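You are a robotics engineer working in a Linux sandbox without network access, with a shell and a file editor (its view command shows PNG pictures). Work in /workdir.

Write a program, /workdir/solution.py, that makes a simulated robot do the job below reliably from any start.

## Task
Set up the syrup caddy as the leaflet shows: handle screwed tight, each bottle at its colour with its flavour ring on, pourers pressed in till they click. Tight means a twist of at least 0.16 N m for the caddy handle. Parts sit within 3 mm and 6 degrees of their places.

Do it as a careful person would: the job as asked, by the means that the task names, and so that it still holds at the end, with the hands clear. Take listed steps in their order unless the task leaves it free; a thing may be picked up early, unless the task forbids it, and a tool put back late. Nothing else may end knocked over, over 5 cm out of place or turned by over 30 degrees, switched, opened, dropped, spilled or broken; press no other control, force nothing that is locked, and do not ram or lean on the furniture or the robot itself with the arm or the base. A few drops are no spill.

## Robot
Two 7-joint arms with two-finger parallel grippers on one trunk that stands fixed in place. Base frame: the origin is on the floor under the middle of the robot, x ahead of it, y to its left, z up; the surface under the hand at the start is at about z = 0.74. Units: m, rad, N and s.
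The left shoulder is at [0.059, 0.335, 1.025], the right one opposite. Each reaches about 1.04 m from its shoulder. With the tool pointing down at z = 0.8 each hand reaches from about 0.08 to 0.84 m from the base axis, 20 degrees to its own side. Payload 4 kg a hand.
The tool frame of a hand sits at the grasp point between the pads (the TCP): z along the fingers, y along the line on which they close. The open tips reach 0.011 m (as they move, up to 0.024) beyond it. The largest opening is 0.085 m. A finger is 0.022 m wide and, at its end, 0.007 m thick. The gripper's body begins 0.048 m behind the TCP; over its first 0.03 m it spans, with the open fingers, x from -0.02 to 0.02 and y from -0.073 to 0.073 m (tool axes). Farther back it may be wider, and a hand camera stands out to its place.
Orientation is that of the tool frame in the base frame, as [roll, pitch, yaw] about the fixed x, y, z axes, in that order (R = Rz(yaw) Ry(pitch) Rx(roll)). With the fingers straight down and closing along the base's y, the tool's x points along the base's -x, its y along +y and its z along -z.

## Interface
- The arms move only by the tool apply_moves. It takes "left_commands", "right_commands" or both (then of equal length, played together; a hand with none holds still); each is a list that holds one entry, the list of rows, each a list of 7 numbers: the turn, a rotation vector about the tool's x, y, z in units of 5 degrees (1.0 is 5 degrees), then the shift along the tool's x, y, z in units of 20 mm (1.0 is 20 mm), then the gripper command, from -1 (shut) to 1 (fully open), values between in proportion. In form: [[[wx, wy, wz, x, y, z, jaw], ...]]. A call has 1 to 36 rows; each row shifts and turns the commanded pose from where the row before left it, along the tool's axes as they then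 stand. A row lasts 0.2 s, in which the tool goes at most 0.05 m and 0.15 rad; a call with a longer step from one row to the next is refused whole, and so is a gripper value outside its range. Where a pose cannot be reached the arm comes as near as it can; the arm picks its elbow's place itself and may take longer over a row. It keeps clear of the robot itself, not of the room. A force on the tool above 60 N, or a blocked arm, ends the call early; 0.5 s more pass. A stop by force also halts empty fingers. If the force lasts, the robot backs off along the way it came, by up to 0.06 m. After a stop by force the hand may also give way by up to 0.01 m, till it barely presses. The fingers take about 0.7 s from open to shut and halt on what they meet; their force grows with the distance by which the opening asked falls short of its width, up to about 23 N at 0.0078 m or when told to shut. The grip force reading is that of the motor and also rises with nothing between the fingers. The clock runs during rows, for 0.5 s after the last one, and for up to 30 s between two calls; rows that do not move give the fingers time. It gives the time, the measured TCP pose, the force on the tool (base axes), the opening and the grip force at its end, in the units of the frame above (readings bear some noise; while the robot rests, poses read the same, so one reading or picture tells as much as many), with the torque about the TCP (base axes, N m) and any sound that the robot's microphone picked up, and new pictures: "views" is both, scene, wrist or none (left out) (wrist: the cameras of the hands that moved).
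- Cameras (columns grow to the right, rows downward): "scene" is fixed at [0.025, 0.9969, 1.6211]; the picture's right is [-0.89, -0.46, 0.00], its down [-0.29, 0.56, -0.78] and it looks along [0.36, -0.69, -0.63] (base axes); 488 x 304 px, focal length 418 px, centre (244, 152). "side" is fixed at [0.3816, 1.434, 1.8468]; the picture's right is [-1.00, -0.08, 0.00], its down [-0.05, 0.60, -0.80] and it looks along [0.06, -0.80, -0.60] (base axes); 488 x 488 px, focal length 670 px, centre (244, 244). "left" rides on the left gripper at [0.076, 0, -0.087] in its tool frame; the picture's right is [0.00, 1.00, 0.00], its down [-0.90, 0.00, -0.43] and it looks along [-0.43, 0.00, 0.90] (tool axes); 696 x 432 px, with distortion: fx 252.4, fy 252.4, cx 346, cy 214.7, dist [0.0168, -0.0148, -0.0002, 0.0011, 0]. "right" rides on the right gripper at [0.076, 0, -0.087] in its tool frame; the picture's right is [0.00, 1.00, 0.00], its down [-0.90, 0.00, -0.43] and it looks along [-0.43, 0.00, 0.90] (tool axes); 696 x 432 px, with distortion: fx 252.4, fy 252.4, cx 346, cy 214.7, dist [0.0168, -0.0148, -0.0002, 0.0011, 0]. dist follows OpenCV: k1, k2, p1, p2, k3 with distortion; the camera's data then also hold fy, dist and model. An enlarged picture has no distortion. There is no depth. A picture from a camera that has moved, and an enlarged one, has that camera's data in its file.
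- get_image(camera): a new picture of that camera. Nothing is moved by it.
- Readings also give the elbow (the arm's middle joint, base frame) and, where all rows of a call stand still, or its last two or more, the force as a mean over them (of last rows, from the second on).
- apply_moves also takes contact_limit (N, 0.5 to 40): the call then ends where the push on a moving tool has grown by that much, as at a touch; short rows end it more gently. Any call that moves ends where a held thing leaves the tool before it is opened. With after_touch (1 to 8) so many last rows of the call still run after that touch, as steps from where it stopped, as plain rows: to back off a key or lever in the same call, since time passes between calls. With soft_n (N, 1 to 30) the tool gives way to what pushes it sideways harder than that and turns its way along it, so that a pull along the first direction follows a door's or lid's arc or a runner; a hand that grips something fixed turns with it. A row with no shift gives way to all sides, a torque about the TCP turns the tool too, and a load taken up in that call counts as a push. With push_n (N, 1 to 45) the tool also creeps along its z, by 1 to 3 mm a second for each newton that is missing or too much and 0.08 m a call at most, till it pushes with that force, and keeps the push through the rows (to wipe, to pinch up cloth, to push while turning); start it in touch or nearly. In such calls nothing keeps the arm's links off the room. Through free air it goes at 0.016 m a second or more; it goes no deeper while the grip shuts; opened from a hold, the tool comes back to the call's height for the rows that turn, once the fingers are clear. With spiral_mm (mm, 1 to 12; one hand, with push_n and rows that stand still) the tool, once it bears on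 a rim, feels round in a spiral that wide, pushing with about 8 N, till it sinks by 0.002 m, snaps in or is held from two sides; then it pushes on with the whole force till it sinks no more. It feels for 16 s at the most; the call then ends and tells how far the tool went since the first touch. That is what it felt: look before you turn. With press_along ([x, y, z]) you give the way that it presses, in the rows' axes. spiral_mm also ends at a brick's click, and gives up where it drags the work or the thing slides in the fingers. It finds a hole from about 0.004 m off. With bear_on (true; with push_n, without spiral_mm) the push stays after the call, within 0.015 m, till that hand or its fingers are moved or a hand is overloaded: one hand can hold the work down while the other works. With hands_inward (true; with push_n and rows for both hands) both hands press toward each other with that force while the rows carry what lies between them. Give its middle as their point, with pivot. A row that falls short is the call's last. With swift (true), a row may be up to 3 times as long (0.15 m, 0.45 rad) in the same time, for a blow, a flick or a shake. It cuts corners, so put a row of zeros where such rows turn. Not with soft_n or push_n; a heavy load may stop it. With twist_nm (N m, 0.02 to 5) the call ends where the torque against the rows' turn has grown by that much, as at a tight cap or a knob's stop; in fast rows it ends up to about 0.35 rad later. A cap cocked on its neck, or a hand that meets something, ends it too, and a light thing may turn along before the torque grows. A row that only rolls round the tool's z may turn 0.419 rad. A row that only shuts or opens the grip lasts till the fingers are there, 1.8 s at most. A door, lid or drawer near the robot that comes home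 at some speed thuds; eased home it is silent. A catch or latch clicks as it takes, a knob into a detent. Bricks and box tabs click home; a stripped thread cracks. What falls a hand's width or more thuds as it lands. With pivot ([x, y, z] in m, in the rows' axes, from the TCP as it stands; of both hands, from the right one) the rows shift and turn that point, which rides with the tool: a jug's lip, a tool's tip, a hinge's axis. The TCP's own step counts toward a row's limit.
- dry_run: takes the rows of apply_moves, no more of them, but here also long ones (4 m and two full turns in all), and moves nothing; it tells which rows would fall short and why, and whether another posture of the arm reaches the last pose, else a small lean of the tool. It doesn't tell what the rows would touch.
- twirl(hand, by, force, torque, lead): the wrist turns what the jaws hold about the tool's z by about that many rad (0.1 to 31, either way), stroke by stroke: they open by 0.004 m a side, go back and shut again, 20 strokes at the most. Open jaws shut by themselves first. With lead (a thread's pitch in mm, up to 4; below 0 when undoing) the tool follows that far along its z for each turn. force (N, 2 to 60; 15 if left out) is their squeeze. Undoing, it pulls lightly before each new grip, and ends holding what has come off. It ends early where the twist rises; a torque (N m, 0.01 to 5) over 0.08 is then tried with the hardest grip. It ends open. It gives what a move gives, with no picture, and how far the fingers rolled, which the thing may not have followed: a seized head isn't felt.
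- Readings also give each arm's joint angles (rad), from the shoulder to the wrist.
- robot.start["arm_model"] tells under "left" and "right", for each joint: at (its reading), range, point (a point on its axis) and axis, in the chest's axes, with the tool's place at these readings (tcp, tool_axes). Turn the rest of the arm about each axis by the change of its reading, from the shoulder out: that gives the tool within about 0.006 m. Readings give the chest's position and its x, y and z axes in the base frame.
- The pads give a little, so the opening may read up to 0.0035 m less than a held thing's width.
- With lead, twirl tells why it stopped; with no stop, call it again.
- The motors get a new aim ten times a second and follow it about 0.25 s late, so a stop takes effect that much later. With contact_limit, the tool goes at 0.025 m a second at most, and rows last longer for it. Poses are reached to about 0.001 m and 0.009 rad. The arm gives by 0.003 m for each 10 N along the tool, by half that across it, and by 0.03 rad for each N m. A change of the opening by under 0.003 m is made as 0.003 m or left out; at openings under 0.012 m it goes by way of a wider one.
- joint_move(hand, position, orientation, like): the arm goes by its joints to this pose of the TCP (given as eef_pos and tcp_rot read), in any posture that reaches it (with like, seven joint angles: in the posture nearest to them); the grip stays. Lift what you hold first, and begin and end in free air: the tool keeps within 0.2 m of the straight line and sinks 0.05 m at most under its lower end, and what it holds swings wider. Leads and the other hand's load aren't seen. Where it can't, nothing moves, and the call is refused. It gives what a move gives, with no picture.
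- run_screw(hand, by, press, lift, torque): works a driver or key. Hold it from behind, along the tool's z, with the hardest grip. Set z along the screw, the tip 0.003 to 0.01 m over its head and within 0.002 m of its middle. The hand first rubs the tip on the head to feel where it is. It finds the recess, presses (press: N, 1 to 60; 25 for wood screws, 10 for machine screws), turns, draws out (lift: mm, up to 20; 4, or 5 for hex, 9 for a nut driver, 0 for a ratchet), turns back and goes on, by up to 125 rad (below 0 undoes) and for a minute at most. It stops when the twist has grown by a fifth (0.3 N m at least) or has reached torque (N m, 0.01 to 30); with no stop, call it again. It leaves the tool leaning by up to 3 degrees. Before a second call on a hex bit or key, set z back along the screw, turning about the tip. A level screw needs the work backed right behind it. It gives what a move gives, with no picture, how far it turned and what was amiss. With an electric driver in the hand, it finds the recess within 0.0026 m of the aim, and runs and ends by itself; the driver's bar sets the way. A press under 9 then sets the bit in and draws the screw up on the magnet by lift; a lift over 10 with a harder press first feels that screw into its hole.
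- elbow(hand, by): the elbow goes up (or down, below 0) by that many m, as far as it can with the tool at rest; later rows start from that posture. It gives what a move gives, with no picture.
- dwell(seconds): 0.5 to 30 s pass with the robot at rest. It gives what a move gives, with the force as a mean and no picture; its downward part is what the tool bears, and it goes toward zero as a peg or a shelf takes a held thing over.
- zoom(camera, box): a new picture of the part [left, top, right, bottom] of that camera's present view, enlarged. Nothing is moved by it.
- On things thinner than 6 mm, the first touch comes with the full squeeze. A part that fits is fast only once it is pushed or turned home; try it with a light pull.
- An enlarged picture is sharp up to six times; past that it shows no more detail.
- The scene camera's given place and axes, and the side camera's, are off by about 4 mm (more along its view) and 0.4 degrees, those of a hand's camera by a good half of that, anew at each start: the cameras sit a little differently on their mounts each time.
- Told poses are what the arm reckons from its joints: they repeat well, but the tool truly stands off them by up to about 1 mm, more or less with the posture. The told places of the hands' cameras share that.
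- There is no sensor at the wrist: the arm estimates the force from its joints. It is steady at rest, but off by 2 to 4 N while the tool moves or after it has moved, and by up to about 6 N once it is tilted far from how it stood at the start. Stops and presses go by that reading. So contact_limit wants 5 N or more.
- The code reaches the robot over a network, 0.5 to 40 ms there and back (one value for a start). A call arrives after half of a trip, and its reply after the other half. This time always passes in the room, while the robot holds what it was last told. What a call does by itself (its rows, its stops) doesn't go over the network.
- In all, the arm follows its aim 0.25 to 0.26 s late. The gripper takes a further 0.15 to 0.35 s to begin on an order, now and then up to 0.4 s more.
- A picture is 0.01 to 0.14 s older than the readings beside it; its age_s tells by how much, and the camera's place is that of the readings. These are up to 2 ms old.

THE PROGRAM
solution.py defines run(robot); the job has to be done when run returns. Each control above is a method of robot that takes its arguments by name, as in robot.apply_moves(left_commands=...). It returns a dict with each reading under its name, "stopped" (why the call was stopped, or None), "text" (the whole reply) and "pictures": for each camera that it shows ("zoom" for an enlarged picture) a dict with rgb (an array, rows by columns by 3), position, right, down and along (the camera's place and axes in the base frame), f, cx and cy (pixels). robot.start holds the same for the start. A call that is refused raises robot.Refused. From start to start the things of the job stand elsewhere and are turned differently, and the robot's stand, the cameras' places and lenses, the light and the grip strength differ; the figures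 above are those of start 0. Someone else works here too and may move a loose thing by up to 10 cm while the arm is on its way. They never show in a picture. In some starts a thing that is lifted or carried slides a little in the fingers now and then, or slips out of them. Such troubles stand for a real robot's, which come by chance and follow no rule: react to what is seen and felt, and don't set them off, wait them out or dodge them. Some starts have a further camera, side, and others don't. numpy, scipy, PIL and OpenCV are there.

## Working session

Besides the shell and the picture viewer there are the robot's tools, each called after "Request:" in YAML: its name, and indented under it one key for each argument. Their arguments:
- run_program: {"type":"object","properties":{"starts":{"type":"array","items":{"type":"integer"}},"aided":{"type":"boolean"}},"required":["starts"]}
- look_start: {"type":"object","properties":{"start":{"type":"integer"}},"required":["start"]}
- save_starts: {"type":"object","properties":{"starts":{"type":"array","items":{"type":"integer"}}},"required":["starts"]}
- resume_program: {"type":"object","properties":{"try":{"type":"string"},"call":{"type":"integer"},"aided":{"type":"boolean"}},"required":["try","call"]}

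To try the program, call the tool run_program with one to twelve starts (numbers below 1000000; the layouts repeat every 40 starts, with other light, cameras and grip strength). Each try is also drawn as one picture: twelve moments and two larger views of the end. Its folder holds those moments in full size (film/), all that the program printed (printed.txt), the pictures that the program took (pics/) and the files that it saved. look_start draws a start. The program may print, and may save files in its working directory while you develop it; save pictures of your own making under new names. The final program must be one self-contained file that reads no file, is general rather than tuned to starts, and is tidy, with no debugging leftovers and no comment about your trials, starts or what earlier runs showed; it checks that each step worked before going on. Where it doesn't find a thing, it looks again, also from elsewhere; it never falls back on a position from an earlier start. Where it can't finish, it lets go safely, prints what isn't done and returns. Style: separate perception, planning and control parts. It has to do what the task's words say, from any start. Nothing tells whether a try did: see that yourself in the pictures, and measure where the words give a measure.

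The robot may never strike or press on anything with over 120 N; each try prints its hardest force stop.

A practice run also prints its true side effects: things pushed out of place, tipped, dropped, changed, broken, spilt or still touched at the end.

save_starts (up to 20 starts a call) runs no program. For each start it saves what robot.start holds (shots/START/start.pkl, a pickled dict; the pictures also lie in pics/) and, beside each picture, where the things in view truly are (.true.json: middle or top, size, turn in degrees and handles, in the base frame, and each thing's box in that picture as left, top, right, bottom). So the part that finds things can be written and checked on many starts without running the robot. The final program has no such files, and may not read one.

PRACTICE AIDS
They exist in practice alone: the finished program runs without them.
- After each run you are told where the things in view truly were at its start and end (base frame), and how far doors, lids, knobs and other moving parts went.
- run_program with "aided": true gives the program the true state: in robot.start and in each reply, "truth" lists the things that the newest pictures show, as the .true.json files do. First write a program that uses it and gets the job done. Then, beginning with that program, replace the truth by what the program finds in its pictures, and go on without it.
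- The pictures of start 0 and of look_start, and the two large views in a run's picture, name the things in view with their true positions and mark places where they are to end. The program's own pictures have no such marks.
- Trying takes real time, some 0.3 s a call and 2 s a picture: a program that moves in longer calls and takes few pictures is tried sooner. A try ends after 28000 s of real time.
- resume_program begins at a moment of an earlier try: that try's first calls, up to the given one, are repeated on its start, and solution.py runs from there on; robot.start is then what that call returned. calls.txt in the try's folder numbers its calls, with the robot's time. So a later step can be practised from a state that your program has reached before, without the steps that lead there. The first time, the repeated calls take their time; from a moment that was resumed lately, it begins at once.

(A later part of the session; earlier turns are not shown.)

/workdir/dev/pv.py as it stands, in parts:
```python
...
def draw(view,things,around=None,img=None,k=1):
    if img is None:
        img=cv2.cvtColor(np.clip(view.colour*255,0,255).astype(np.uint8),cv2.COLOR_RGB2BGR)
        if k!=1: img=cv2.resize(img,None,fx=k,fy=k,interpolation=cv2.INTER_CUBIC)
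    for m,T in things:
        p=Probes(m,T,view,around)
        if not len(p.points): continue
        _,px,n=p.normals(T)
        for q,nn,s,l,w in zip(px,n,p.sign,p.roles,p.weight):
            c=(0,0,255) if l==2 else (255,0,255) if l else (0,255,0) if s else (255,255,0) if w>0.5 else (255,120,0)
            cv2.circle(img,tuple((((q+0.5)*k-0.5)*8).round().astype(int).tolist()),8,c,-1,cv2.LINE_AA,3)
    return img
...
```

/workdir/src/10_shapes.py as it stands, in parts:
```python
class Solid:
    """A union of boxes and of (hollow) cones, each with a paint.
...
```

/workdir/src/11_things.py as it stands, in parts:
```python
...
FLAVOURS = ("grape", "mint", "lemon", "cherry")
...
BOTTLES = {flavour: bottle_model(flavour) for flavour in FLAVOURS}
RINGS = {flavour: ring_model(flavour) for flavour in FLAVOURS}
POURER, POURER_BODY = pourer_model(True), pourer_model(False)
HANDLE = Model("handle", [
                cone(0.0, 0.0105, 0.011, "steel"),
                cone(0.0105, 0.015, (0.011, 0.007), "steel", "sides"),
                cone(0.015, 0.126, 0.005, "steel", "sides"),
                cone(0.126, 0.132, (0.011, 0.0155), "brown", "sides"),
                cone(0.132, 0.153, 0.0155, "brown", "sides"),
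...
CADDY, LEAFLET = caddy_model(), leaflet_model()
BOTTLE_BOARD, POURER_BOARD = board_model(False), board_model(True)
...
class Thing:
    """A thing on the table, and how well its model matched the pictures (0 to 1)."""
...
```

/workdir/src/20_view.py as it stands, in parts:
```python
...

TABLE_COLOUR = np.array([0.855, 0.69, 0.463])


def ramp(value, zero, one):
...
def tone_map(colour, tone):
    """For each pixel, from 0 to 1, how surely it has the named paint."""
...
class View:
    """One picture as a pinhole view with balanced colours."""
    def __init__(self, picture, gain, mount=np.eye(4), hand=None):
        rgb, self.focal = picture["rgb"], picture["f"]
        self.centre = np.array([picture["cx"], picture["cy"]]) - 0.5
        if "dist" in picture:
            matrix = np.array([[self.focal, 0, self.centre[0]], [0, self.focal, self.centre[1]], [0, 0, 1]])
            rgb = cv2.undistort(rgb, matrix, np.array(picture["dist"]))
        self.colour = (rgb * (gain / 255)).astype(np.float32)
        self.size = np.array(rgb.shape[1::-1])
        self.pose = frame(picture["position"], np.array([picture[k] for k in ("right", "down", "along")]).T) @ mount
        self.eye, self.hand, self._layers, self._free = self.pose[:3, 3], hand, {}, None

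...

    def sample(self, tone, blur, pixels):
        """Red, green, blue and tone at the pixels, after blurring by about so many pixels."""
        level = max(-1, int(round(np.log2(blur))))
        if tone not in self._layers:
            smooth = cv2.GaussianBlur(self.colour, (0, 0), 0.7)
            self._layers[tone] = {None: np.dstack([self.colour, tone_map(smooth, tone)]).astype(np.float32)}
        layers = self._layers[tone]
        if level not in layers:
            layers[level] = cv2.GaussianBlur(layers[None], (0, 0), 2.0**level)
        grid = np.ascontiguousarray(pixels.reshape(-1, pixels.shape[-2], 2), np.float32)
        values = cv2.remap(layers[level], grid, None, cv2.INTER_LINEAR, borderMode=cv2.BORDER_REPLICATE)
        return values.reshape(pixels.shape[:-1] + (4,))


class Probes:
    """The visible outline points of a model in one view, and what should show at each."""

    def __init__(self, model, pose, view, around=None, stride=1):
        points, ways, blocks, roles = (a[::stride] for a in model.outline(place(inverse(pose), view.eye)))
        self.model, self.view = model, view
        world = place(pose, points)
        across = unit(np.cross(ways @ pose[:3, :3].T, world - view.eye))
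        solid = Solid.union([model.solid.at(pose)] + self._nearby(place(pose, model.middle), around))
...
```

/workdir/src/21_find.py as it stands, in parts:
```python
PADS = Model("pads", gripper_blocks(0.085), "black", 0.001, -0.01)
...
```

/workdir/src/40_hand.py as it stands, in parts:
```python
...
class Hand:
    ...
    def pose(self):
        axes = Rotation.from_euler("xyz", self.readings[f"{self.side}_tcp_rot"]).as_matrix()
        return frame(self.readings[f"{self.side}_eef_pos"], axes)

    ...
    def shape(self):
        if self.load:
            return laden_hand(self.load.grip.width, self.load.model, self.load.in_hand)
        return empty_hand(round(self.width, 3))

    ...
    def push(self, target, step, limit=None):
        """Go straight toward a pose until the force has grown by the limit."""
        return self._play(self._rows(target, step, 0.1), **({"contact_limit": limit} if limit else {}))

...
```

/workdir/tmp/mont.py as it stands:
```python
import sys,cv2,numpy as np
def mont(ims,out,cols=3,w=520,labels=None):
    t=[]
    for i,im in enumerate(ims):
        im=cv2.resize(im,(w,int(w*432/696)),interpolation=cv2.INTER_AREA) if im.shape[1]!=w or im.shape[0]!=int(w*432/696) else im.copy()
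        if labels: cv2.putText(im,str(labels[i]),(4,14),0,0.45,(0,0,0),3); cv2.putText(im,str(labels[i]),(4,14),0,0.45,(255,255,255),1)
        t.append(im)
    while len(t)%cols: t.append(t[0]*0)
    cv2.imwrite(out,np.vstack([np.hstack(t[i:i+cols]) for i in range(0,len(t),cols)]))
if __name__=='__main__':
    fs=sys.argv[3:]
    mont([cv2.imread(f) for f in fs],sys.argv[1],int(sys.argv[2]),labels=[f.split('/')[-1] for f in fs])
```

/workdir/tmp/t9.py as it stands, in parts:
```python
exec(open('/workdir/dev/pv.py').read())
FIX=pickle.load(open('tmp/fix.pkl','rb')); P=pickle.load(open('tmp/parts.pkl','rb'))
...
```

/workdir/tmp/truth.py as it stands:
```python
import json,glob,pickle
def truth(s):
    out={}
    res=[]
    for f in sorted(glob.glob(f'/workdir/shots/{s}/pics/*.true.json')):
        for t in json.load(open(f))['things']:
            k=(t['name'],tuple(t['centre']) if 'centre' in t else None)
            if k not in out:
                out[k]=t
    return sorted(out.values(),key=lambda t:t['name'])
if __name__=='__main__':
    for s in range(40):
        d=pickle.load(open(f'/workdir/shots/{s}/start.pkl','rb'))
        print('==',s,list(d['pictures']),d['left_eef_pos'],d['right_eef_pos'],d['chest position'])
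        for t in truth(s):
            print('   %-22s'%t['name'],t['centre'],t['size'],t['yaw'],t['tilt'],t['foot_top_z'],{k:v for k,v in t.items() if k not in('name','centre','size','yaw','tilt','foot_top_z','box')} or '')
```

```bash
cd /workdir; awk '/=== ring mint/{f=1} f' runs/013_start19/log.txt | grep -v "F \[.*[0-9] $" | grep -v -E "find_at|route . legs|followed (bottle|pourer|ring).* d\[.*XX" | sed -e 's/stopped in row//; s/(right hand)//; s/contact_limit/cl/' | awk 'NR<16 || /pourer mint/{g=1} NR==16{g=0} g' | head -100 | cut -c1-175
```

```text
1722.1 #799  > _advance =================== ring mint
1732.8 #803   = followed ring/min m0.63 [ 0.551  -0.2612  0.7586] t1 h9 ERR[ 1.  -0.2  0.6] t0 y6 d[ 0.1 -1.7  1.3] 
1732.8 #803   = inspect mint ring ring/min m0.63 [ 0.5509 -0.2613  0.7586] t0 h9 ERR[ 0.9 -0.3  0.6] t0 y6 
1732.8 #803   = transfer right h0.009 at [ 0.551 -0.261  0.777] lean 0 cam-0.0 out [0.    0.    0.051] -> mint bottle [0.537 0.162 0.842] 
1732.8 #803   > pick mint ring
1747.0 #809    = followed ring/min m0.73 [ 0.5504 -0.2596  0.7584] t0 h9 ERR[0.4 1.4 0.4] t0 y6 d[-0.4  1.7 -0.2] 
1757.5 #815   > put 
1757.5 #815    = placing right h0.009 at [0.537 0.162 0.868] lean 0 cam+0.0 out [0.    0.    0.055] 
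1764.7 #819    = fit_held ring/min m0.65 [0.5379 0.1623 0.9048] t1 h11 ERR[-0.1  0.3 -1.2] t1 y7 d[-1.1  0.8  0.9] 0.3deg 
1764.7 #819    = followed bottle/min m0.31 [0.5357 0.1664 0.8193] t0 h-68 ERR[-1.3  3.4  1.3] t0 y198 d[-1.5  4.2  0. ] 
1766.5 #821    = fit_held ring/min m0.64 [0.5359 0.1661 0.8971] t0 h10 ERR[ 0.9  0.1 -1.9] t0 y7 d[-0.   0.2  0.9] 0.3deg 
1766.5 #821    = followed bottle/min m0.32 [0.5357 0.167  0.8193] t0 h-68 ERR[-1.3  4.   1.3] t0 y198 d[0.  0.6 0. ] 
1774.6 #826    . apply r {'cl': 7} [0.5351 0.1663 0.8966] F [1.8, -0.8, -0.9] Tz -0.14 w 0.0408  11 : touch
1776.3 #827    . apply r {'cl': 7} [0.535  0.166  0.8965] F [0.2, -0.3, -0.7] Tz 0.17 w 0.0408  4 : touch
1776.3 #827    = _lower 26.7 mm 
2182.1 #1002  > _advance =================== pourer mint
2198.1 #1006   = followed pourer/bla m0.49 [ 0.6076 -0.2665  0.789 ] t3 h24 ERR[-1.4 -0.5  2. ] t4 y56 d[0.  0.4 1.3] 
2198.1 #1006   = inspect pourer 4 pourer/bla m0.50 [ 0.608  -0.2666  0.7876] t0 h55 ERR[-1.  -0.6  0.6] t4 y56 (1.4s)
2198.1 #1006   = transfer right h0.022 at [ 0.608 -0.267  0.79 ] lean 0 cam-0.0 out [0.    0.    0.075] -> mint bottle [0.539 0.161 0.859] 
2198.1 #1006   > pick pourer 4
2209.9 #1011    = followed pourer/bla m0.60 [ 0.6113 -0.2648  0.7876] t0 h55 ERR[2.3 1.2 0.6] t4 y56 d[3.4 1.7 0. ] 
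2223.7 #1019   > put 
2223.7 #1019    = placing right h0.022 at [0.539 0.161 0.9  ] lean 0 cam-0.0 out [0.    0.    0.039] 
2231.0 #1022    = fit_held pourer/bla m0.52 [0.5392 0.1616 0.9347] t1 h0 ERR[ 2.2  0.6 -0.3] t2 y3 d[ 0.6 -0.2 -0.4] 1.4deg 
2231.0 #1022    = followed bottle/min m0.24 [0.5421 0.1631 0.8193] t0 h-68 ERR[4.1 0.1 1.3] t0 y197 d[ 2.9  1.9 -0. ] 
2231.0 #1022    > look_round [0.5386 0.1235 0.7403]
2250.1 #1028     = followed caddy/lab m0.66 [0.5316 0.1221 0.7622] t0 h0 ERR[ 0.6 -0.9  0.2] t0 y0 d[-0.1 -1.4 -0.2] 
2250.1 #1028     = followed board/woo m0.59 [0.5483 0.3569 0.7406] t0 h-0 d[ 1.3 -1.6  0.3] 
2250.1 #1028     = followed board/woo m0.44 [ 0.5626 -0.1786  0.739 ] t0 h6 d[-1.6 -3.6 -0. ] 
2250.1 #1028    = placing right h0.022 at [0.54  0.161 0.899] lean 2 cam-0.0 out [0.    0.    0.039] 
2264.3 #1032    = fit_held pourer/bla m0.51 [0.5388 0.1614 0.9344] t0 h1 ERR[ 1.8  0.4 -0.6] t1 y4 d[-0.2 -0.2 -0.7] 0.5deg 
2264.3 #1032    = followed bottle/min m0.25 [0.5415 0.1634 0.8193] t1 h-68 ERR[3.5 0.4 1.3] t0 y197 d[ 2.3  2.2 -0. ] 
2264.3 #1032    > look_round [0.5385 0.1221 0.7401]
2283.3 #1038     = followed caddy/lab m0.64 [0.5316 0.1222 0.7621] t0 h0 ERR[ 0.6 -0.8  0.1] t0 y0 d[-0.   0.1 -0.1] 
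2283.3 #1038     = followed board/woo m0.56 [0.5482 0.3572 0.7408] t0 h-0 d[-0.1  0.3  0.2] 
2283.3 #1038     = followed board/woo m0.42 [ 0.5625 -0.1786  0.739 ] t0 h6 d[-0.1  0.   0. ] 
2283.3 #1038    = placing right h0.022 at [0.54  0.16  0.899] lean 2 cam-0.0 out [0.    0.    0.039] 
2297.0 #1042    = fit_held pourer/bla m0.50 [0.5396 0.1606 0.9337] t0 h1 ERR[ 1.6  0.6 -0.3] t0 y3 d[-0.1  0.2 -0.4] 0.3deg 
2297.0 #1042    = followed bottle/min m0.34 [0.5395 0.1628 0.8194] t0 h-68 ERR[ 1.5 -0.2  1.4] t0 y197 d[0.3 1.6 0. ] 
2298.8 #1044    = fit_held pourer/bla m0.50 [0.5397 0.1633 0.9262] t1 h0 ERR[ 1.7  0.3 -0.8] t0 y3 d[ 0.5 -0.2  0.5] 0.3deg 
2298.8 #1044    = followed bottle/min m0.33 [0.5398 0.1631 0.8194] t0 h-68 ERR[1.8 0.1 1.4] t0 y197 d[0.3 0.3 0. ] 
2307.6 #1049    . apply r {'cl': 7} [0.5408 0.1628 0.8993] F [-1.1, -0.4, 0.0] Tz -0.03 w 0.03  14 : touch
2307.6 #1049    = _lower 0.5 mm 
2312.6 #1050   = press False 
2314.8 #1051   . apply r  [0.5406 0.1629 0.8977] F [1.2, -0.1, -1.2] Tz -0.01 w 0.0415 heard: snap
2317.8 #1053  > _advance =================== pourer mint
2335.6 #1058   = followed pourer/bla m0.55 [0.5386 0.1633 0.894 ] t1 h5 ERR[ 0.6  0.3 -1. ] t0 y3 d[-1.9 -0.4 -1.1] 
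2335.6 #1058   = inspect pourer 4 pourer/bla m0.56 [0.5386 0.1633 0.8939] t0 h2 ERR[ 0.6  0.3 -1.1] t0 y3 (1.7s)
2335.6 #1058   > _finish_pourer pourer 4 -2.1
2335.6 #1058    = twisting left h0.022 at [0.538 0.163 0.896] lean 0 cam-0.0 out [ 0.    -0.017  0.066] by -2 
2349.6 #1063    = followed pourer/bla m0.58 [0.5376 0.1652 0.8942] t0 h3 ERR[-0.4  2.2 -0.8] t0 y3 d[-0.9  1.9  0.3] 
2361.4 #1068    . apply l {'cl': 26} [0.538  0.165  0.8962] F [-2.1, -0.7, 0.4] Tz -0.04 w 0.03  21 (left hand): touch
2361.4 #1068    = press False 
2364.3 #1070  > _advance =================== pourer mint
2382.3 #1075   = followed pourer/bla m0.53 [0.5376 0.1631 0.8955] t1 h-3 ERR[-0.4  0.1  0.5] t0 y1 d[-0.1 -2.2  1.3] 
2382.3 #1075   = inspect pourer 4 pourer/bla m0.56 [0.5375 0.1631 0.8954] t0 h1 ERR[-0.5  0.1  0.4] t0 y1 (1.6s)
2382.3 #1075  > _advance =================== pourer lemon
2400.4 #1079   = followed pourer/bla m0.59 [ 0.6085 -0.092   0.7891] t1 h3 ERR[-0.5 -1.   1.1] t0 y6 d[-1.   0.5  1.1] 
2400.4 #1079   = inspect pourer 3 pourer/bla m0.60 [ 0.609  -0.0921  0.7878] t0 h5 ERR[-0.  -1.1 -0.2] t0 y6 (1.3s)
2400.4 #1079   = transfer right h0.022 at [ 0.609 -0.092  0.79 ] lean 0 cam-0.0 out [0.    0.    0.075] -> lemon bottle [0.536 0.08  0.859] 
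2400.4 #1079   > pick pourer 3
2410.4 #1083    = followed pourer/bla m0.54 [ 0.6102 -0.09    0.7879] t0 h6 ERR[ 1.2  1.  -0.1] t0 y6 d[1.3 2.1 0.1] 
2423.1 #1090   > put 
2423.1 #1090    = placing right h0.022 at [0.536 0.079 0.896] lean 0 cam-0.0 out [0.    0.    0.039] 
2426.5 #1093    = fit_held pourer/bla m0.47 [0.5345 0.0732 0.9424] t7 h-0 ERR[0.5 1.2 5.4] t21 y-5 d[-2.  -0.1 -5.3] 7.6deg 
2426.5 #1093    = followed bottle/lem m0.24 [0.5403 0.0775 0.8191] t0 h-81 ERR[ 1.3 -5.5  1.1] t0 y-74 d[ 4.1 -2.5  0. ] 
2426.5 #1093    > look_round [0.5385 0.1222 0.74  ]
2432.2 #1095     POSTURE [ 0.1098 -0.0038  0.1106  0.0028 -0.0029  0.0003 -0.001 ]
2440.9 #1099     = followed caddy/lab m0.65 [0.5316 0.1222 0.7619] t0 h0 ERR[ 0.6 -0.8 -0.1] t0 y0 d[ 0.  -0.  -0.1] 
2440.9 #1099     = followed board/woo m0.55 [0.5483 0.357  0.741 ] t0 h-0 d[ 0.1 -0.2  0.1] 
2440.9 #1099     = followed board/woo m0.02 [ 0.5597 -0.1743  0.739 ] t0 h5 d[-2.8  4.3 -0. ] 
2440.9 #1099    = placing right h0.022 at [0.538 0.085 0.891] lean 8 cam-0.1 out [0.    0.    0.039] 
2445.1 #1100    . joint l  [0.3695 0.3801 1.0502] F [-1.8, -0.5, 0.0] Tz 0.17 w 0.042 heard: thud
2450.6 #1103    = fit_held pourer/bla m0.72 [0.5342 0.0701 0.9195] t28 h-104 ERR[-1.8 -5.9 -8.5] t24 y-4 d[8.2 0.2 9.3] 28.3deg 
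2450.6 #1103    = followed bottle/lem m0.35 [0.538  0.0733 0.8191] t0 h-81 ERR[-1.  -9.7  1.1] t0 y-74 d[ 1.8 -6.7  0. ] 
2452.6 #1104    . apply r {'cl': 9} [0.5388 0.0864 0.9289] F [0.0, -0.2, -1.3] Tz 0.18 w 0.0293 right hand out of reach, approached as far as the arm can: row 2 (row 2: joint 
2453.6 #1105    . apply r {'cl': 9} [0.5392 0.0864 0.9293] F [1.6, 1.4, -1.7] Tz -0.03 w 0.0293 right hand out of reach, approached as far as the arm can: row 1 (row 1: joint 
2454.6 #1106    . apply r {'cl': 9} [0.539  0.0864 0.929 ] F [1.6, 1.3, -1.6] Tz -0.02 w 0.0293 right hand out of reach, approached as far as the arm can: row 1 (row 1: joint 
2455.5 #1107    . apply r {'cl': 9} [0.539  0.0864 0.9291] F [1.5, 1.2, -1.6] Tz -0.02 w 0.0293 right hand out of reach, approached as far as the arm can: row 1 (row 1: joint 
2455.5 #1107    !! TROUBLE in slide the hand was held up on its way
2455.5 #1107  > make_safe 
2455.5 #1107   > set_down 
2455.5 #1107    = placing right h0.022 at [0.364 0.003 0.773] lean 54 cam+0.8 out [0.    0.    0.022] 
2455.5 #1107    > put 
2455.5 #1107     = placing right h0.022 at [0.364 0.003 0.773] lean 54 cam+0.8 out [0.    0.    0.022] 
2470.0 #1113     = fit_held pourer/bla m0.69 [0.3668 0.0028 0.7767] t90 h-180 ERR[ 5.8 -1.2 -9.3] t86 y-19 d[ 0.4 -0.2  0.4] 0.4deg 
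2471.7 #1115     = fit_held pourer/bla m0.68 [0.3661 0.0015 0.7688] t90 h-180 ERR[ 5.1 -0.5 -9.2] t86 y-17 d[ 0.3 -0.2  0.1] 0.6deg 
2478.4 #1120     = _lower -6.2 mm 
2481.3 #1122  > _advance =================== pourer lemon
2495.0 #1127   = followed pourer/bla m0.64 [0.3614 0.0016 0.7534] t90 h180 ERR[ 1.4 -0.4 -1.6] t90 y-1 d[-5.3 -0.5  4.6] 
2495.0 #1127   = inspect pourer 3 pourer/bla m0.63 [0.3614 0.0016 0.7534] t90 h180 ERR[ 1.4 -0.4 -1.6] t90 y-1 
2495.0 #1127   = transfer left h0.022 at [0.356 0.002 0.764] lean 60 cam+0.9 out [0.   0.   0.04] -> lemon bottle [0.538 0.073 0.859] (2.9s)
2495.0 #1127   > pick pourer 3
2504.2 #1129    POSTURE [ 0.1578 -0.0048  0.1586  0.0078  0.0001 -0.0027 -0.001 ]
2514.4 #1133    = followed pourer/bla m0.61 [0.3597 0.0047 0.7535] t90 h179 ERR[-0.3  2.7 -1.5] t90 y-1 d[-1.7  3.1  0.2] 
2521.7 #1137   > put 
2521.7 #1137    = placing left h0.022 at [0.537 0.085 0.9  ] lean 30 cam-0.5 out [0.    0.    0.039] 
2523.2 #1138    POSTURE [ 0.1588 -0.0048  0.1586  0.0068  0.0001 -0.0027 -0.001 ]
2527.3 #1139    REFUSED joint_move {'hand': 'left', 'position': [0.4368757886935333, 0.08478821901375644, 0.9592579613829282], 'like': [0.22419059130178592, 0.3067933241348354
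2527.3 #1139    !! TROUBLE in travel joint_move was refused: it found no way there; nothing moved
```

```bash
cd /workdir; python3 - <<'E'
p='src/20_view.py'; s=open(p).read()
i=s.index("    def sample(self, tone"); j=s.index("class Probes")
s=s[:i]+'''    def sample(self, tone, blur, pixels):
        """Red, green, blue and tone at the pixels, after blurring by about so many pixels."""
        level = int(np.clip(round(np.log2(blur)), -1, 4))
        if tone != self._tone:
            tones = tone_map(cv2.GaussianBlur(self.colour, (0, 0), 0.7) * np.float32(1 / FULL_SCALE), tone)
            self._tone, self._layers = tone, {None: np.dstack([self.colour, (tones * FULL_SCALE).astype(np.uint8)])}
        if level not in self._layers:
            self._layers[level] = cv2.GaussianBlur(self._layers[None], (0, 0), 2.0**level)
        grid = np.ascontiguousarray(pixels.reshape(-1, pixels.shape[-2], 2), np.float32)
        values = cv2.remap(self._layers[level], grid, None, cv2.INTER_LINEAR, borderMode=cv2.BORDER_REPLICATE)
        return values.reshape(pixels.shape[:-1] + (4,)) * np.float32(1 / FULL_SCALE)


'''+s[j:]
s=s.replace("self.colour = (rgb * (gain / 255)).astype(np.float32)","self.colour = np.clip(rgb * (gain * FULL_SCALE / 255) + 0.5, 0, 255).astype(np.uint8)")
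s=s.replace("self.eye, self.hand, self._layers, self._free = self.pose[:3, 3], hand, {}, None","self.eye, self.hand = self.pose[:3, 3], hand\n        self._tone, self._layers, self._free = None, {}, None")
s=s.replace("TABLE_COLOUR = np.array([0.855, 0.69, 0.463])\n","TABLE_COLOUR = np.array([0.855, 0.69, 0.463])\nFULL_SCALE = 220\n")
open(p,'w').write(s)
p='dev/pv.py'; s=open(p).read()
s=s.replace("np.clip(view.colour*255,0,255)","np.clip(view.colour*(255/FULL_SCALE),0,255)")
s+='''
MODELS={('handle','brown'):HANDLE,('pourer','black'):POURER,('caddy','label'):CADDY,('pads','black'):PADS,('leaflet','white'):LEAFLET,('board','wood'):POURER_BOARD,**{('bottle',f):BOTTLES[f] for f in FLAVOURS},**{('ring',f):RINGS[f] for f in FLAVOURS}}
def load(f):
    r=pickle.load(open(f,'rb')); V=[]
    for p,gain,mount,hand in r['views']:
        p=dict(p); p['rgb']=cv2.imdecode(p['jpg'],1); V.append(View(p,gain,mount,hand and Solid(*hand)))
    return V,[Thing(MODELS[k,t],p,m) for k,t,p,m in r['things']],r['around'] and Solid(*r['around']),r['truth']
'''
open(p,'w').write(s)
E
cat > tmp/show.py <<'E'
exec(open('/workdir/dev/pv.py').read())
run=sys.argv[1]; ims=[]; lab=[]
for n in sys.argv[3:]:
    raw=n.endswith('r'); n=n.rstrip('r')
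    fs=sorted(glob.glob(f'/workdir/runs/{run}/fits/{int(n):03d}_*.pkl')); L=[load(f) for f in fs]
    for i,v in enumerate(L[0][0]):
        img=draw(v,[])
        for V,T,A,_ in L if not raw else []:
            if T: img=draw(v,[(T[1].model,T[1].pose)],A,img)
        ims.append(img); lab.append(n)
c=int(sys.argv[2]); mont(ims,'/workdir/tmp/m.png',c,696 if c<3 else 520,labels=lab)
E
python3 tmp/show.py 013_start19 2 821r 821 1022 1044 1093 1103
```

```text
(no output)
```

View /workdir/tmp/m.png

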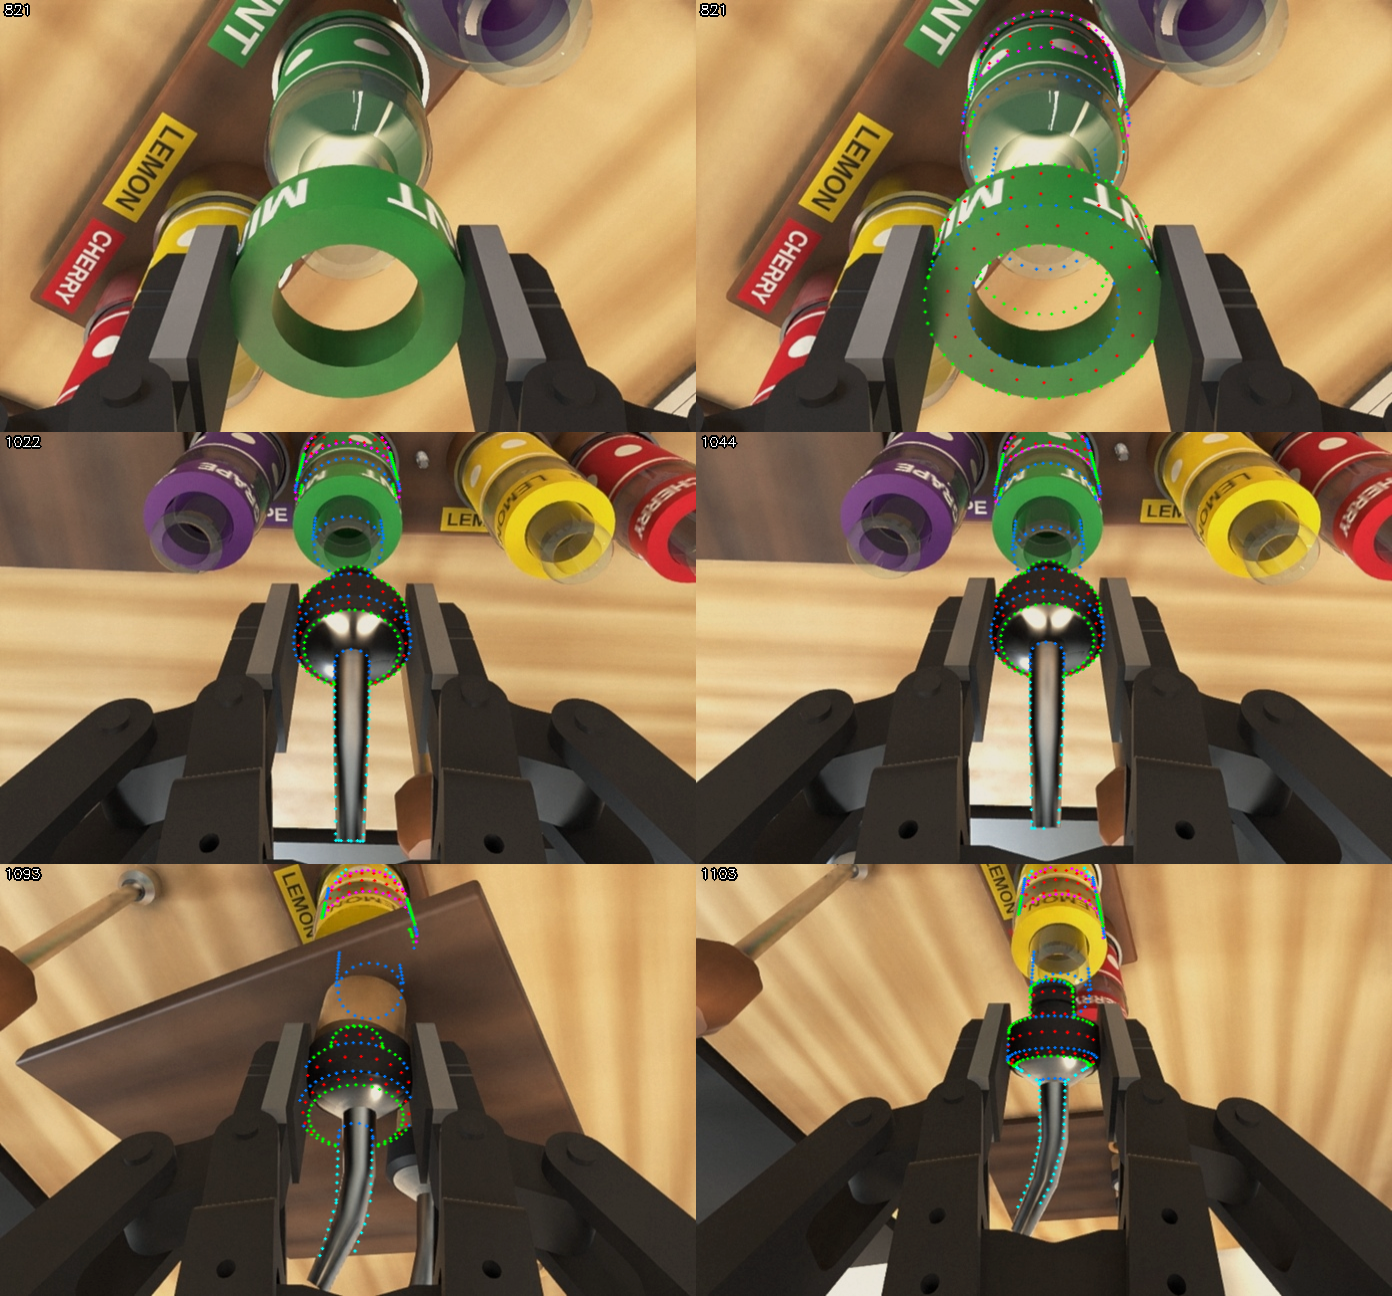

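```bash
cd /workdir; f() { sed -e 's/stopped in row//; s/(right hand)//; s/(left hand)//; s/contact_limit/cl/' | cut -c1-165; }; grep -E "#(1050|108[4-9]|1090) " runs/013_start19/log.txt | f; echo; awk '/=== handle/{f=1} f' runs/013_start6/log.txt | grep -v -E "find_at|route . legs" | head -60 | f; grep -h "REFUSED" runs/013_start19/log.txt | cut -c1-420 | head -3
```

```text
2312.6 #1050   . apply r {'cl': 26} [0.5407 0.163  0.8989] F [-0.8, -2.7, 15.6] Tz 0.01 w 0.03 
2312.6 #1050   = press False 
2415.8 #1085    . apply r {'cl': 7} [ 0.6103 -0.0889  0.7896] F [1.8, 0.1, -2.0] Tz 0.1 w 0.0415 
2416.9 #1086    . apply r {'cl': 7} [ 0.6105 -0.0898  0.7904] F [-0.7, 1.3, -0.4] Tz 0.01 w 0.0415 
2417.9 #1087    . apply r {'cl': 7} [ 0.6106 -0.0897  0.7903] F [-0.7, 0.2, -1.3] Tz -0.04 w 0.0415 
2418.9 #1088    . apply r {'cl': 7} [ 0.6095 -0.0901  0.7891] F [1.0, 0.1, -1.3] Tz 0.11 w 0.0415 
2423.1 #1090   > put 
2423.1 #1090    = placing right h0.022 at [0.536 0.079 0.896] lean 0 cam-0.0 out [0.    0.    0.039] 
2423.1 #1090    = route 2 legs 

 265.3 #71   > _advance =================== handle None
 284.8 #76    = followed handle/bro m0.67 [0.6078 0.2501 0.8308] t0 h2 ERR[ 0.8  0.1 -0.2] t0 y1 d[0.3 0.6 0.1] 
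 284.8 #76    = inspect handle handle/bro m0.67 [0.6076 0.2503 0.8309] t0 h2 ERR[ 0.6  0.3 -0.1] t0 y1 
 284.8 #76    = transfer left h0.143 at [0.608 0.25  0.906] lean 0 cam+0.0 out [0.   0.   0.05] -> caddy [ 0.588 -0.051  0.759] 
 284.8 #76    > pick handle
 297.9 #79     . apply l {'cl': 9} [0.6069 0.251  0.9479] F [-0.7, -0.4, -0.1] Tz 0.14 w 0.0433 
 297.9 #80     = followed handle/bro m0.51 [0.6076 0.2498 0.8309] t0 h2 ERR[ 0.6 -0.2 -0.1] t0 y1 d[-0.1 -0.6  0. ] 
 302.8 #83     . apply l {'cl': 7} [0.607  0.2495 0.9056] F [-2.5, 0.2, -0.9] Tz 0.04 w 0.0433 
 306.6 #85    > put 
 306.6 #85     = placing left h0.143 at [ 0.588 -0.051  0.914] lean 0 cam-0.0 out [0.    0.    0.054] 
 311.0 #88     = fit_held handle/bro m0.48 [ 0.5893 -0.0512  0.893 ] t0 h-50 ERR[ 0.3 -0.2 -1. ] t0 y-50 d[-1.  -1.3 -0.3] 0.4deg 
 311.0 #88     = followed caddy/lab m0.76 [ 0.5807 -0.0505  0.7613] t0 h0 ERR[ 0.7 -0.5 -0.7] t0 y0 d[-0.6  0.6 -0. ] 
 313.8 #89     . apply l {'cl': 9} [ 0.5873 -0.0497  0.9404] F [0.2, 2.3, -2.6] Tz -0.07 w 0.0315 
 314.7 #90     . apply l {'cl': 9} [ 0.5871 -0.0514  0.9397] F [-0.3, 2.7, -0.9] Tz -0.15 w 0.0315 
 314.7 #91     = fit_held handle/bro m0.52 [ 0.61   -0.0084  0.8642] t40 h-118 ERR[24.  41.6 -0.8] t1 y-50 d[-100.3   -0.1  -18.4] 40.4deg 
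 314.7 #91     = followed caddy/lab m0.62 [ 0.5808 -0.0505  0.7613] t0 h0 ERR[ 0.8 -0.5 -0.7] t0 y0 d[0.1 0.  0. ] 
 316.5 #92     > look_round [ 0.5878 -0.0505  0.7393]
 321.5 #94      POSTURE [ 0.1153 -0.0035  0.1181  0.0061 -0.005  -0.0011  0.006 ]
 328.8 #98      = followed caddy/lab m0.56 [ 0.582  -0.0524  0.7615] t0 h0 ERR[ 2.  -2.4 -0.5] t0 y0 d[ 1.2 -1.9  0.1] 
 328.8 #98      = followed board/woo m0.47 [0.6063 0.2481 0.7389] t0 h2 d[-1.2 -0.7  0. ] 
 328.8 #98     = placing left h0.143 at [ 0.591 -0.041  0.929] lean 41 cam+0.7 out [0.    0.    0.054] 
 338.2 #102    = fit_held handle/bro m0.59 [ 0.5963 -0.0067  0.9228] t41 h-98 ERR[13.3 82.3 -2.2] t41 y-36 d[ -43.5   -0.7 -102.2] 41.2deg 
 338.2 #102    = followed caddy/lab m0.61 [ 0.5811 -0.0509  0.7616] t0 h0 ERR[ 1.1 -0.9 -0.4] t0 y0 d[-0.9  1.4  0.2] 
 338.2 #102    > look_round [ 0.5881 -0.0509  0.7396]
 349.7 #107     = followed caddy/lab m0.56 [ 0.5821 -0.0514  0.7614] t0 h0 ERR[ 2.1 -1.4 -0.6] t0 y0 d[ 1.  -0.4 -0.2] 
 349.7 #107     = followed board/woo m0.47 [0.6061 0.248  0.7389] t0 h2 d[-0.2 -0.1  0. ] 
 349.7 #107    = placing left h0.143 at [ 0.591 -0.039  0.907] lean 82 cam+1.0 out [0.    0.    0.054] 
 360.8 #111    = fit_held handle/bro m0.67 [ 0.5893 -0.0514  0.8927] t0 h-30 ERR[ 10.3  60.6 -56.3] t82 y-78 d[-0.4 -0.  -0.2] 0.0deg 
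 360.8 #111    = followed caddy/lab m0.53 [ 0.581  -0.0513  0.7615] t0 h0 ERR[ 1.  -1.3 -0.5] t0 y0 d[-1.1  0.1  0.1] 
 363.6 #112    . apply l {'cl': 9} [ 0.5896 -0.0384  0.934 ] F [-1.0, -0.2, -2.2] Tz 0.51 w 0.0315 
 363.6 #113    = fit_held handle/bro m0.66 [ 0.5884 -0.0507  0.8658] t0 h-30 ERR[  9.4  61.3 -56.2] t82 y-78 d[ 0.1 -0.1 -0.1] 0.0deg 
 363.6 #113    = followed caddy/lab m0.55 [ 0.5814 -0.0514  0.7616] t0 h0 ERR[ 1.4 -1.4 -0.4] t0 y0 d[ 0.4 -0.1  0.1] 
 365.5 #114    . apply l {'cl': 7} [ 0.5894 -0.0384  0.9244] F [-1.2, 0.9, -1.5] Tz 0.44 w 0.0315 
 366.6 #115    . apply l {'cl': 7} [ 0.5899 -0.0394  0.9255] F [-2.7, 1.3, -2.4] Tz 0.63 w 0.0315 
 367.6 #116    . apply l {'cl': 7} [ 0.5894 -0.0386  0.9241] F [-1.2, 0.2, -3.5] Tz 0.44 w 0.0315 
 368.6 #117    . apply l {'cl': 7} [ 0.5898 -0.0388  0.9248] F [-2.5, -0.8, -3.3] Tz 0.53 w 0.0315 
 371.8 #118    . apply l {'cl': 7} [ 0.5899 -0.0389  0.9017] F [-0.5, -0.4, -1.2] Tz 0.32 w 0.0315 
 371.8 #118    = _lower -6.0 mm 
 373.0 #119   . apply l  [ 0.5898 -0.0389  0.9021] F [-1.6, -0.3, -0.5] Tz 0.52 w 0.0437 heard: thud
 374.4 #120  > _advance =================== handle None
 387.6 #126   = followed handle/bro m0.11 [ 0.5885 -0.0533  0.8333] t1 h-30 ERR[127.5  88.7  80.3] t88 y111 d[ 1.  -1.  -0.2] 
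 387.6 #126   = inspect handle None (1.2s)
 387.6 #126   > look_round [ 0.5888 -0.0513  0.77  ]
 394.8 #130    = followed caddy/lab m0.67 [ 0.5812 -0.0506  0.7611] t0 h0 ERR[ 1.2 -0.6 -0.9] t0 y0 d[-0.2  0.8 -0.5] 
 394.8 #130    = followed board/woo m0.46 [0.6053 0.2454 0.7391] t0 h1 d[-0.8 -2.6  0.1] 
 394.8 #130    = followed board/woo m0.20 [ 0.6251 -0.3289  0.7403] t0 h0 d[-0.8  5.5  0.2] 
 394.8 #130   = _leads handle 0.56 [ 0.438 -0.083  0.762] t87 ; 0.32 [ 0.541 -0.017  0.884] t1 ; 0.31 [ 0.573 -0.058  0.761] t84 ; 0.28 [ 0.536 -0.079  0.893] t0 (1.
 404.9 #134   = followed handle/bro m0.33 [ 0.3768 -0.1107  0.7597] t89 h25 ERR[-84.2  31.3   6.7] t88 y111 d[-4.1 -0.3 -1.4] 
 404.9 #134   = inspect handle handle/bro m0.52 [ 0.4533 -0.1406  0.7553] t86 h106 ERR[-7.7  1.4  2.3] t88 y111 
 404.9 #134   = transfer right h0.143 at [ 0.434 -0.073  0.769] lean 41 cam-0.7 out [0.    0.    0.049] -> caddy [ 0.588 -0.051  0.759] 
 404.9 #134   > pick handle
 416.0 #138    . apply r {'cl': 9} [ 0.4344 -0.0735  0.8098] F [-1.5, -2.6, 0.9] Tz 0.25 w 0.0429 
 416.0 #139    = followed handle/bro m0.58 [ 0.4567 -0.1423  0.7554] t86 h106 ERR[-4.3 -0.3  2.4] t88 y111 d[ 3.1 -1.8  0. ] 
 420.1 #141    . apply r {'cl': 7} [ 0.4364 -0.0748  0.7684] F [-1.1, -3.1, -0.1] Tz 0.47 w 0.0429 
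 421.0 #142    . apply r {'cl': 7} [ 0.4371 -0.0743  0.7696] F [-0.6, -3.5, -1.1] Tz 0.4 w 0.0429 
 421.9 #143    . apply r {'cl': 7} [ 0.4375 -0.0741  0.7686] F [0.0, -3.0, -0.5] Tz 0.3 w 0.0429 
 422.9 #144    . apply r {'cl': 7} [ 0.4365 -0.0748  0.7686] F [-0.2, -3.4, -1.2] Tz 0.29 w 0.0429 
 426.1 #146   > put 
 426.1 #146    = placing right h0.143 at [ 0.59  -0.059  0.91 ] lean 45 cam+0.7 out [0.    0.    0.054] 
 432.2 #149    = fit_held handle/bro m0.52 [ 0.5857 -0.034   0.8926] t12 h-79 ERR[-3.3 15.   0.6] t2 y115 d[24.7  0.1 23. ] 12.1deg 
2527.3 #1139    REFUSED joint_move {'hand': 'left', 'position': [0.4368757886935333, 0.08478821901375644, 0.9592579613829282], 'like': [0.22419059130178592, 0.30679332413483545, -0.026346805510235903, 1.9502744562063514, -0.6931235705849071, 0.8091712610723223, -1.4782356039021243], 'orientation': [-3.1359856991965986, 0.5270346413719733, 1.7013573587347612]} it found no way there; nothing moved
2597.6 #1172    REFUSED joint_move {'hand': 'left', 'position': [0.32069457413402835, 0.04033948746447827, 0.9230732033140274], 'like': [1.3566843167164413, 0.12403808477226029, 0.6199638155955487, 2.358420297353536, -0.5883717723293592, 0.2452558953216225, -1.0687606307470454], 'orientation': [2.6698018312446345, 0.08118548326564556, 0.8332777238742356]} it found no way there; nothing moved
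2965.2 #1322    REFUSED joint_move {'hand': 'right', 'position': [0.5270393533521281, 0.07845665587402134, 0.9339940649962218], 'like': [0.587403549823086, 0.5906813532403162, -0.46572083190168356, 1.8468405578884086, -1.5706317684780136, -0.6297795401527049, 1.2617235872862518], 'orientation': [3.139596130504045, -0.771263459168892, 0.3337305403810753]} it found no way there; nothing moved
```

```bash
cd /workdir; ls; wc -l src/*.py dev/*; cat dev/build.sh; ls runs | tail -20; df -h /workdir | tail -1; free -m
```

```text
__pycache__
dev
pics
runs
shots
solution.py
src
start0
tmp
    89 src/00_head.py
   173 src/10_shapes.py
   116 src/11_things.py
   221 src/20_view.py
   178 src/21_find.py
    84 src/22_scene.py
    82 src/30_arm.py
   169 src/31_space.py
   219 src/32_plan.py
   189 src/40_hand.py
   136 src/41_scout.py
   306 src/50_job.py
     4 dev/build.sh
    69 dev/lib0.py
    63 dev/lib1.py
    38 dev/pv.py
    85 dev/trace.py
  2221 total
#!/bin/sh
cd /workdir
if [ "$1" = final ]; then cat src/*.py > solution.py; else cat src/*.py dev/trace.py $1 > solution.py; fi
python3 -m pyflakes solution.py 2>/dev/null; python3 -m py_compile solution.py && wc -l solution.py
008_start8
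008_start9
009_start17
010_start17
011_start17
012_start42
012_start48
012_start49
012_start51
012_start53
012_start58
012_start64
012_start68
012_start69
012_start72
012_start73
012_start74
013_start17
013_start19
013_start6
/dev/vda        252G  2.7G   79G   4% /
               total        used        free      shared  buff/cache   available
Mem:            3984         343        3552          13         311        3641
Swap:              0           0           0
```

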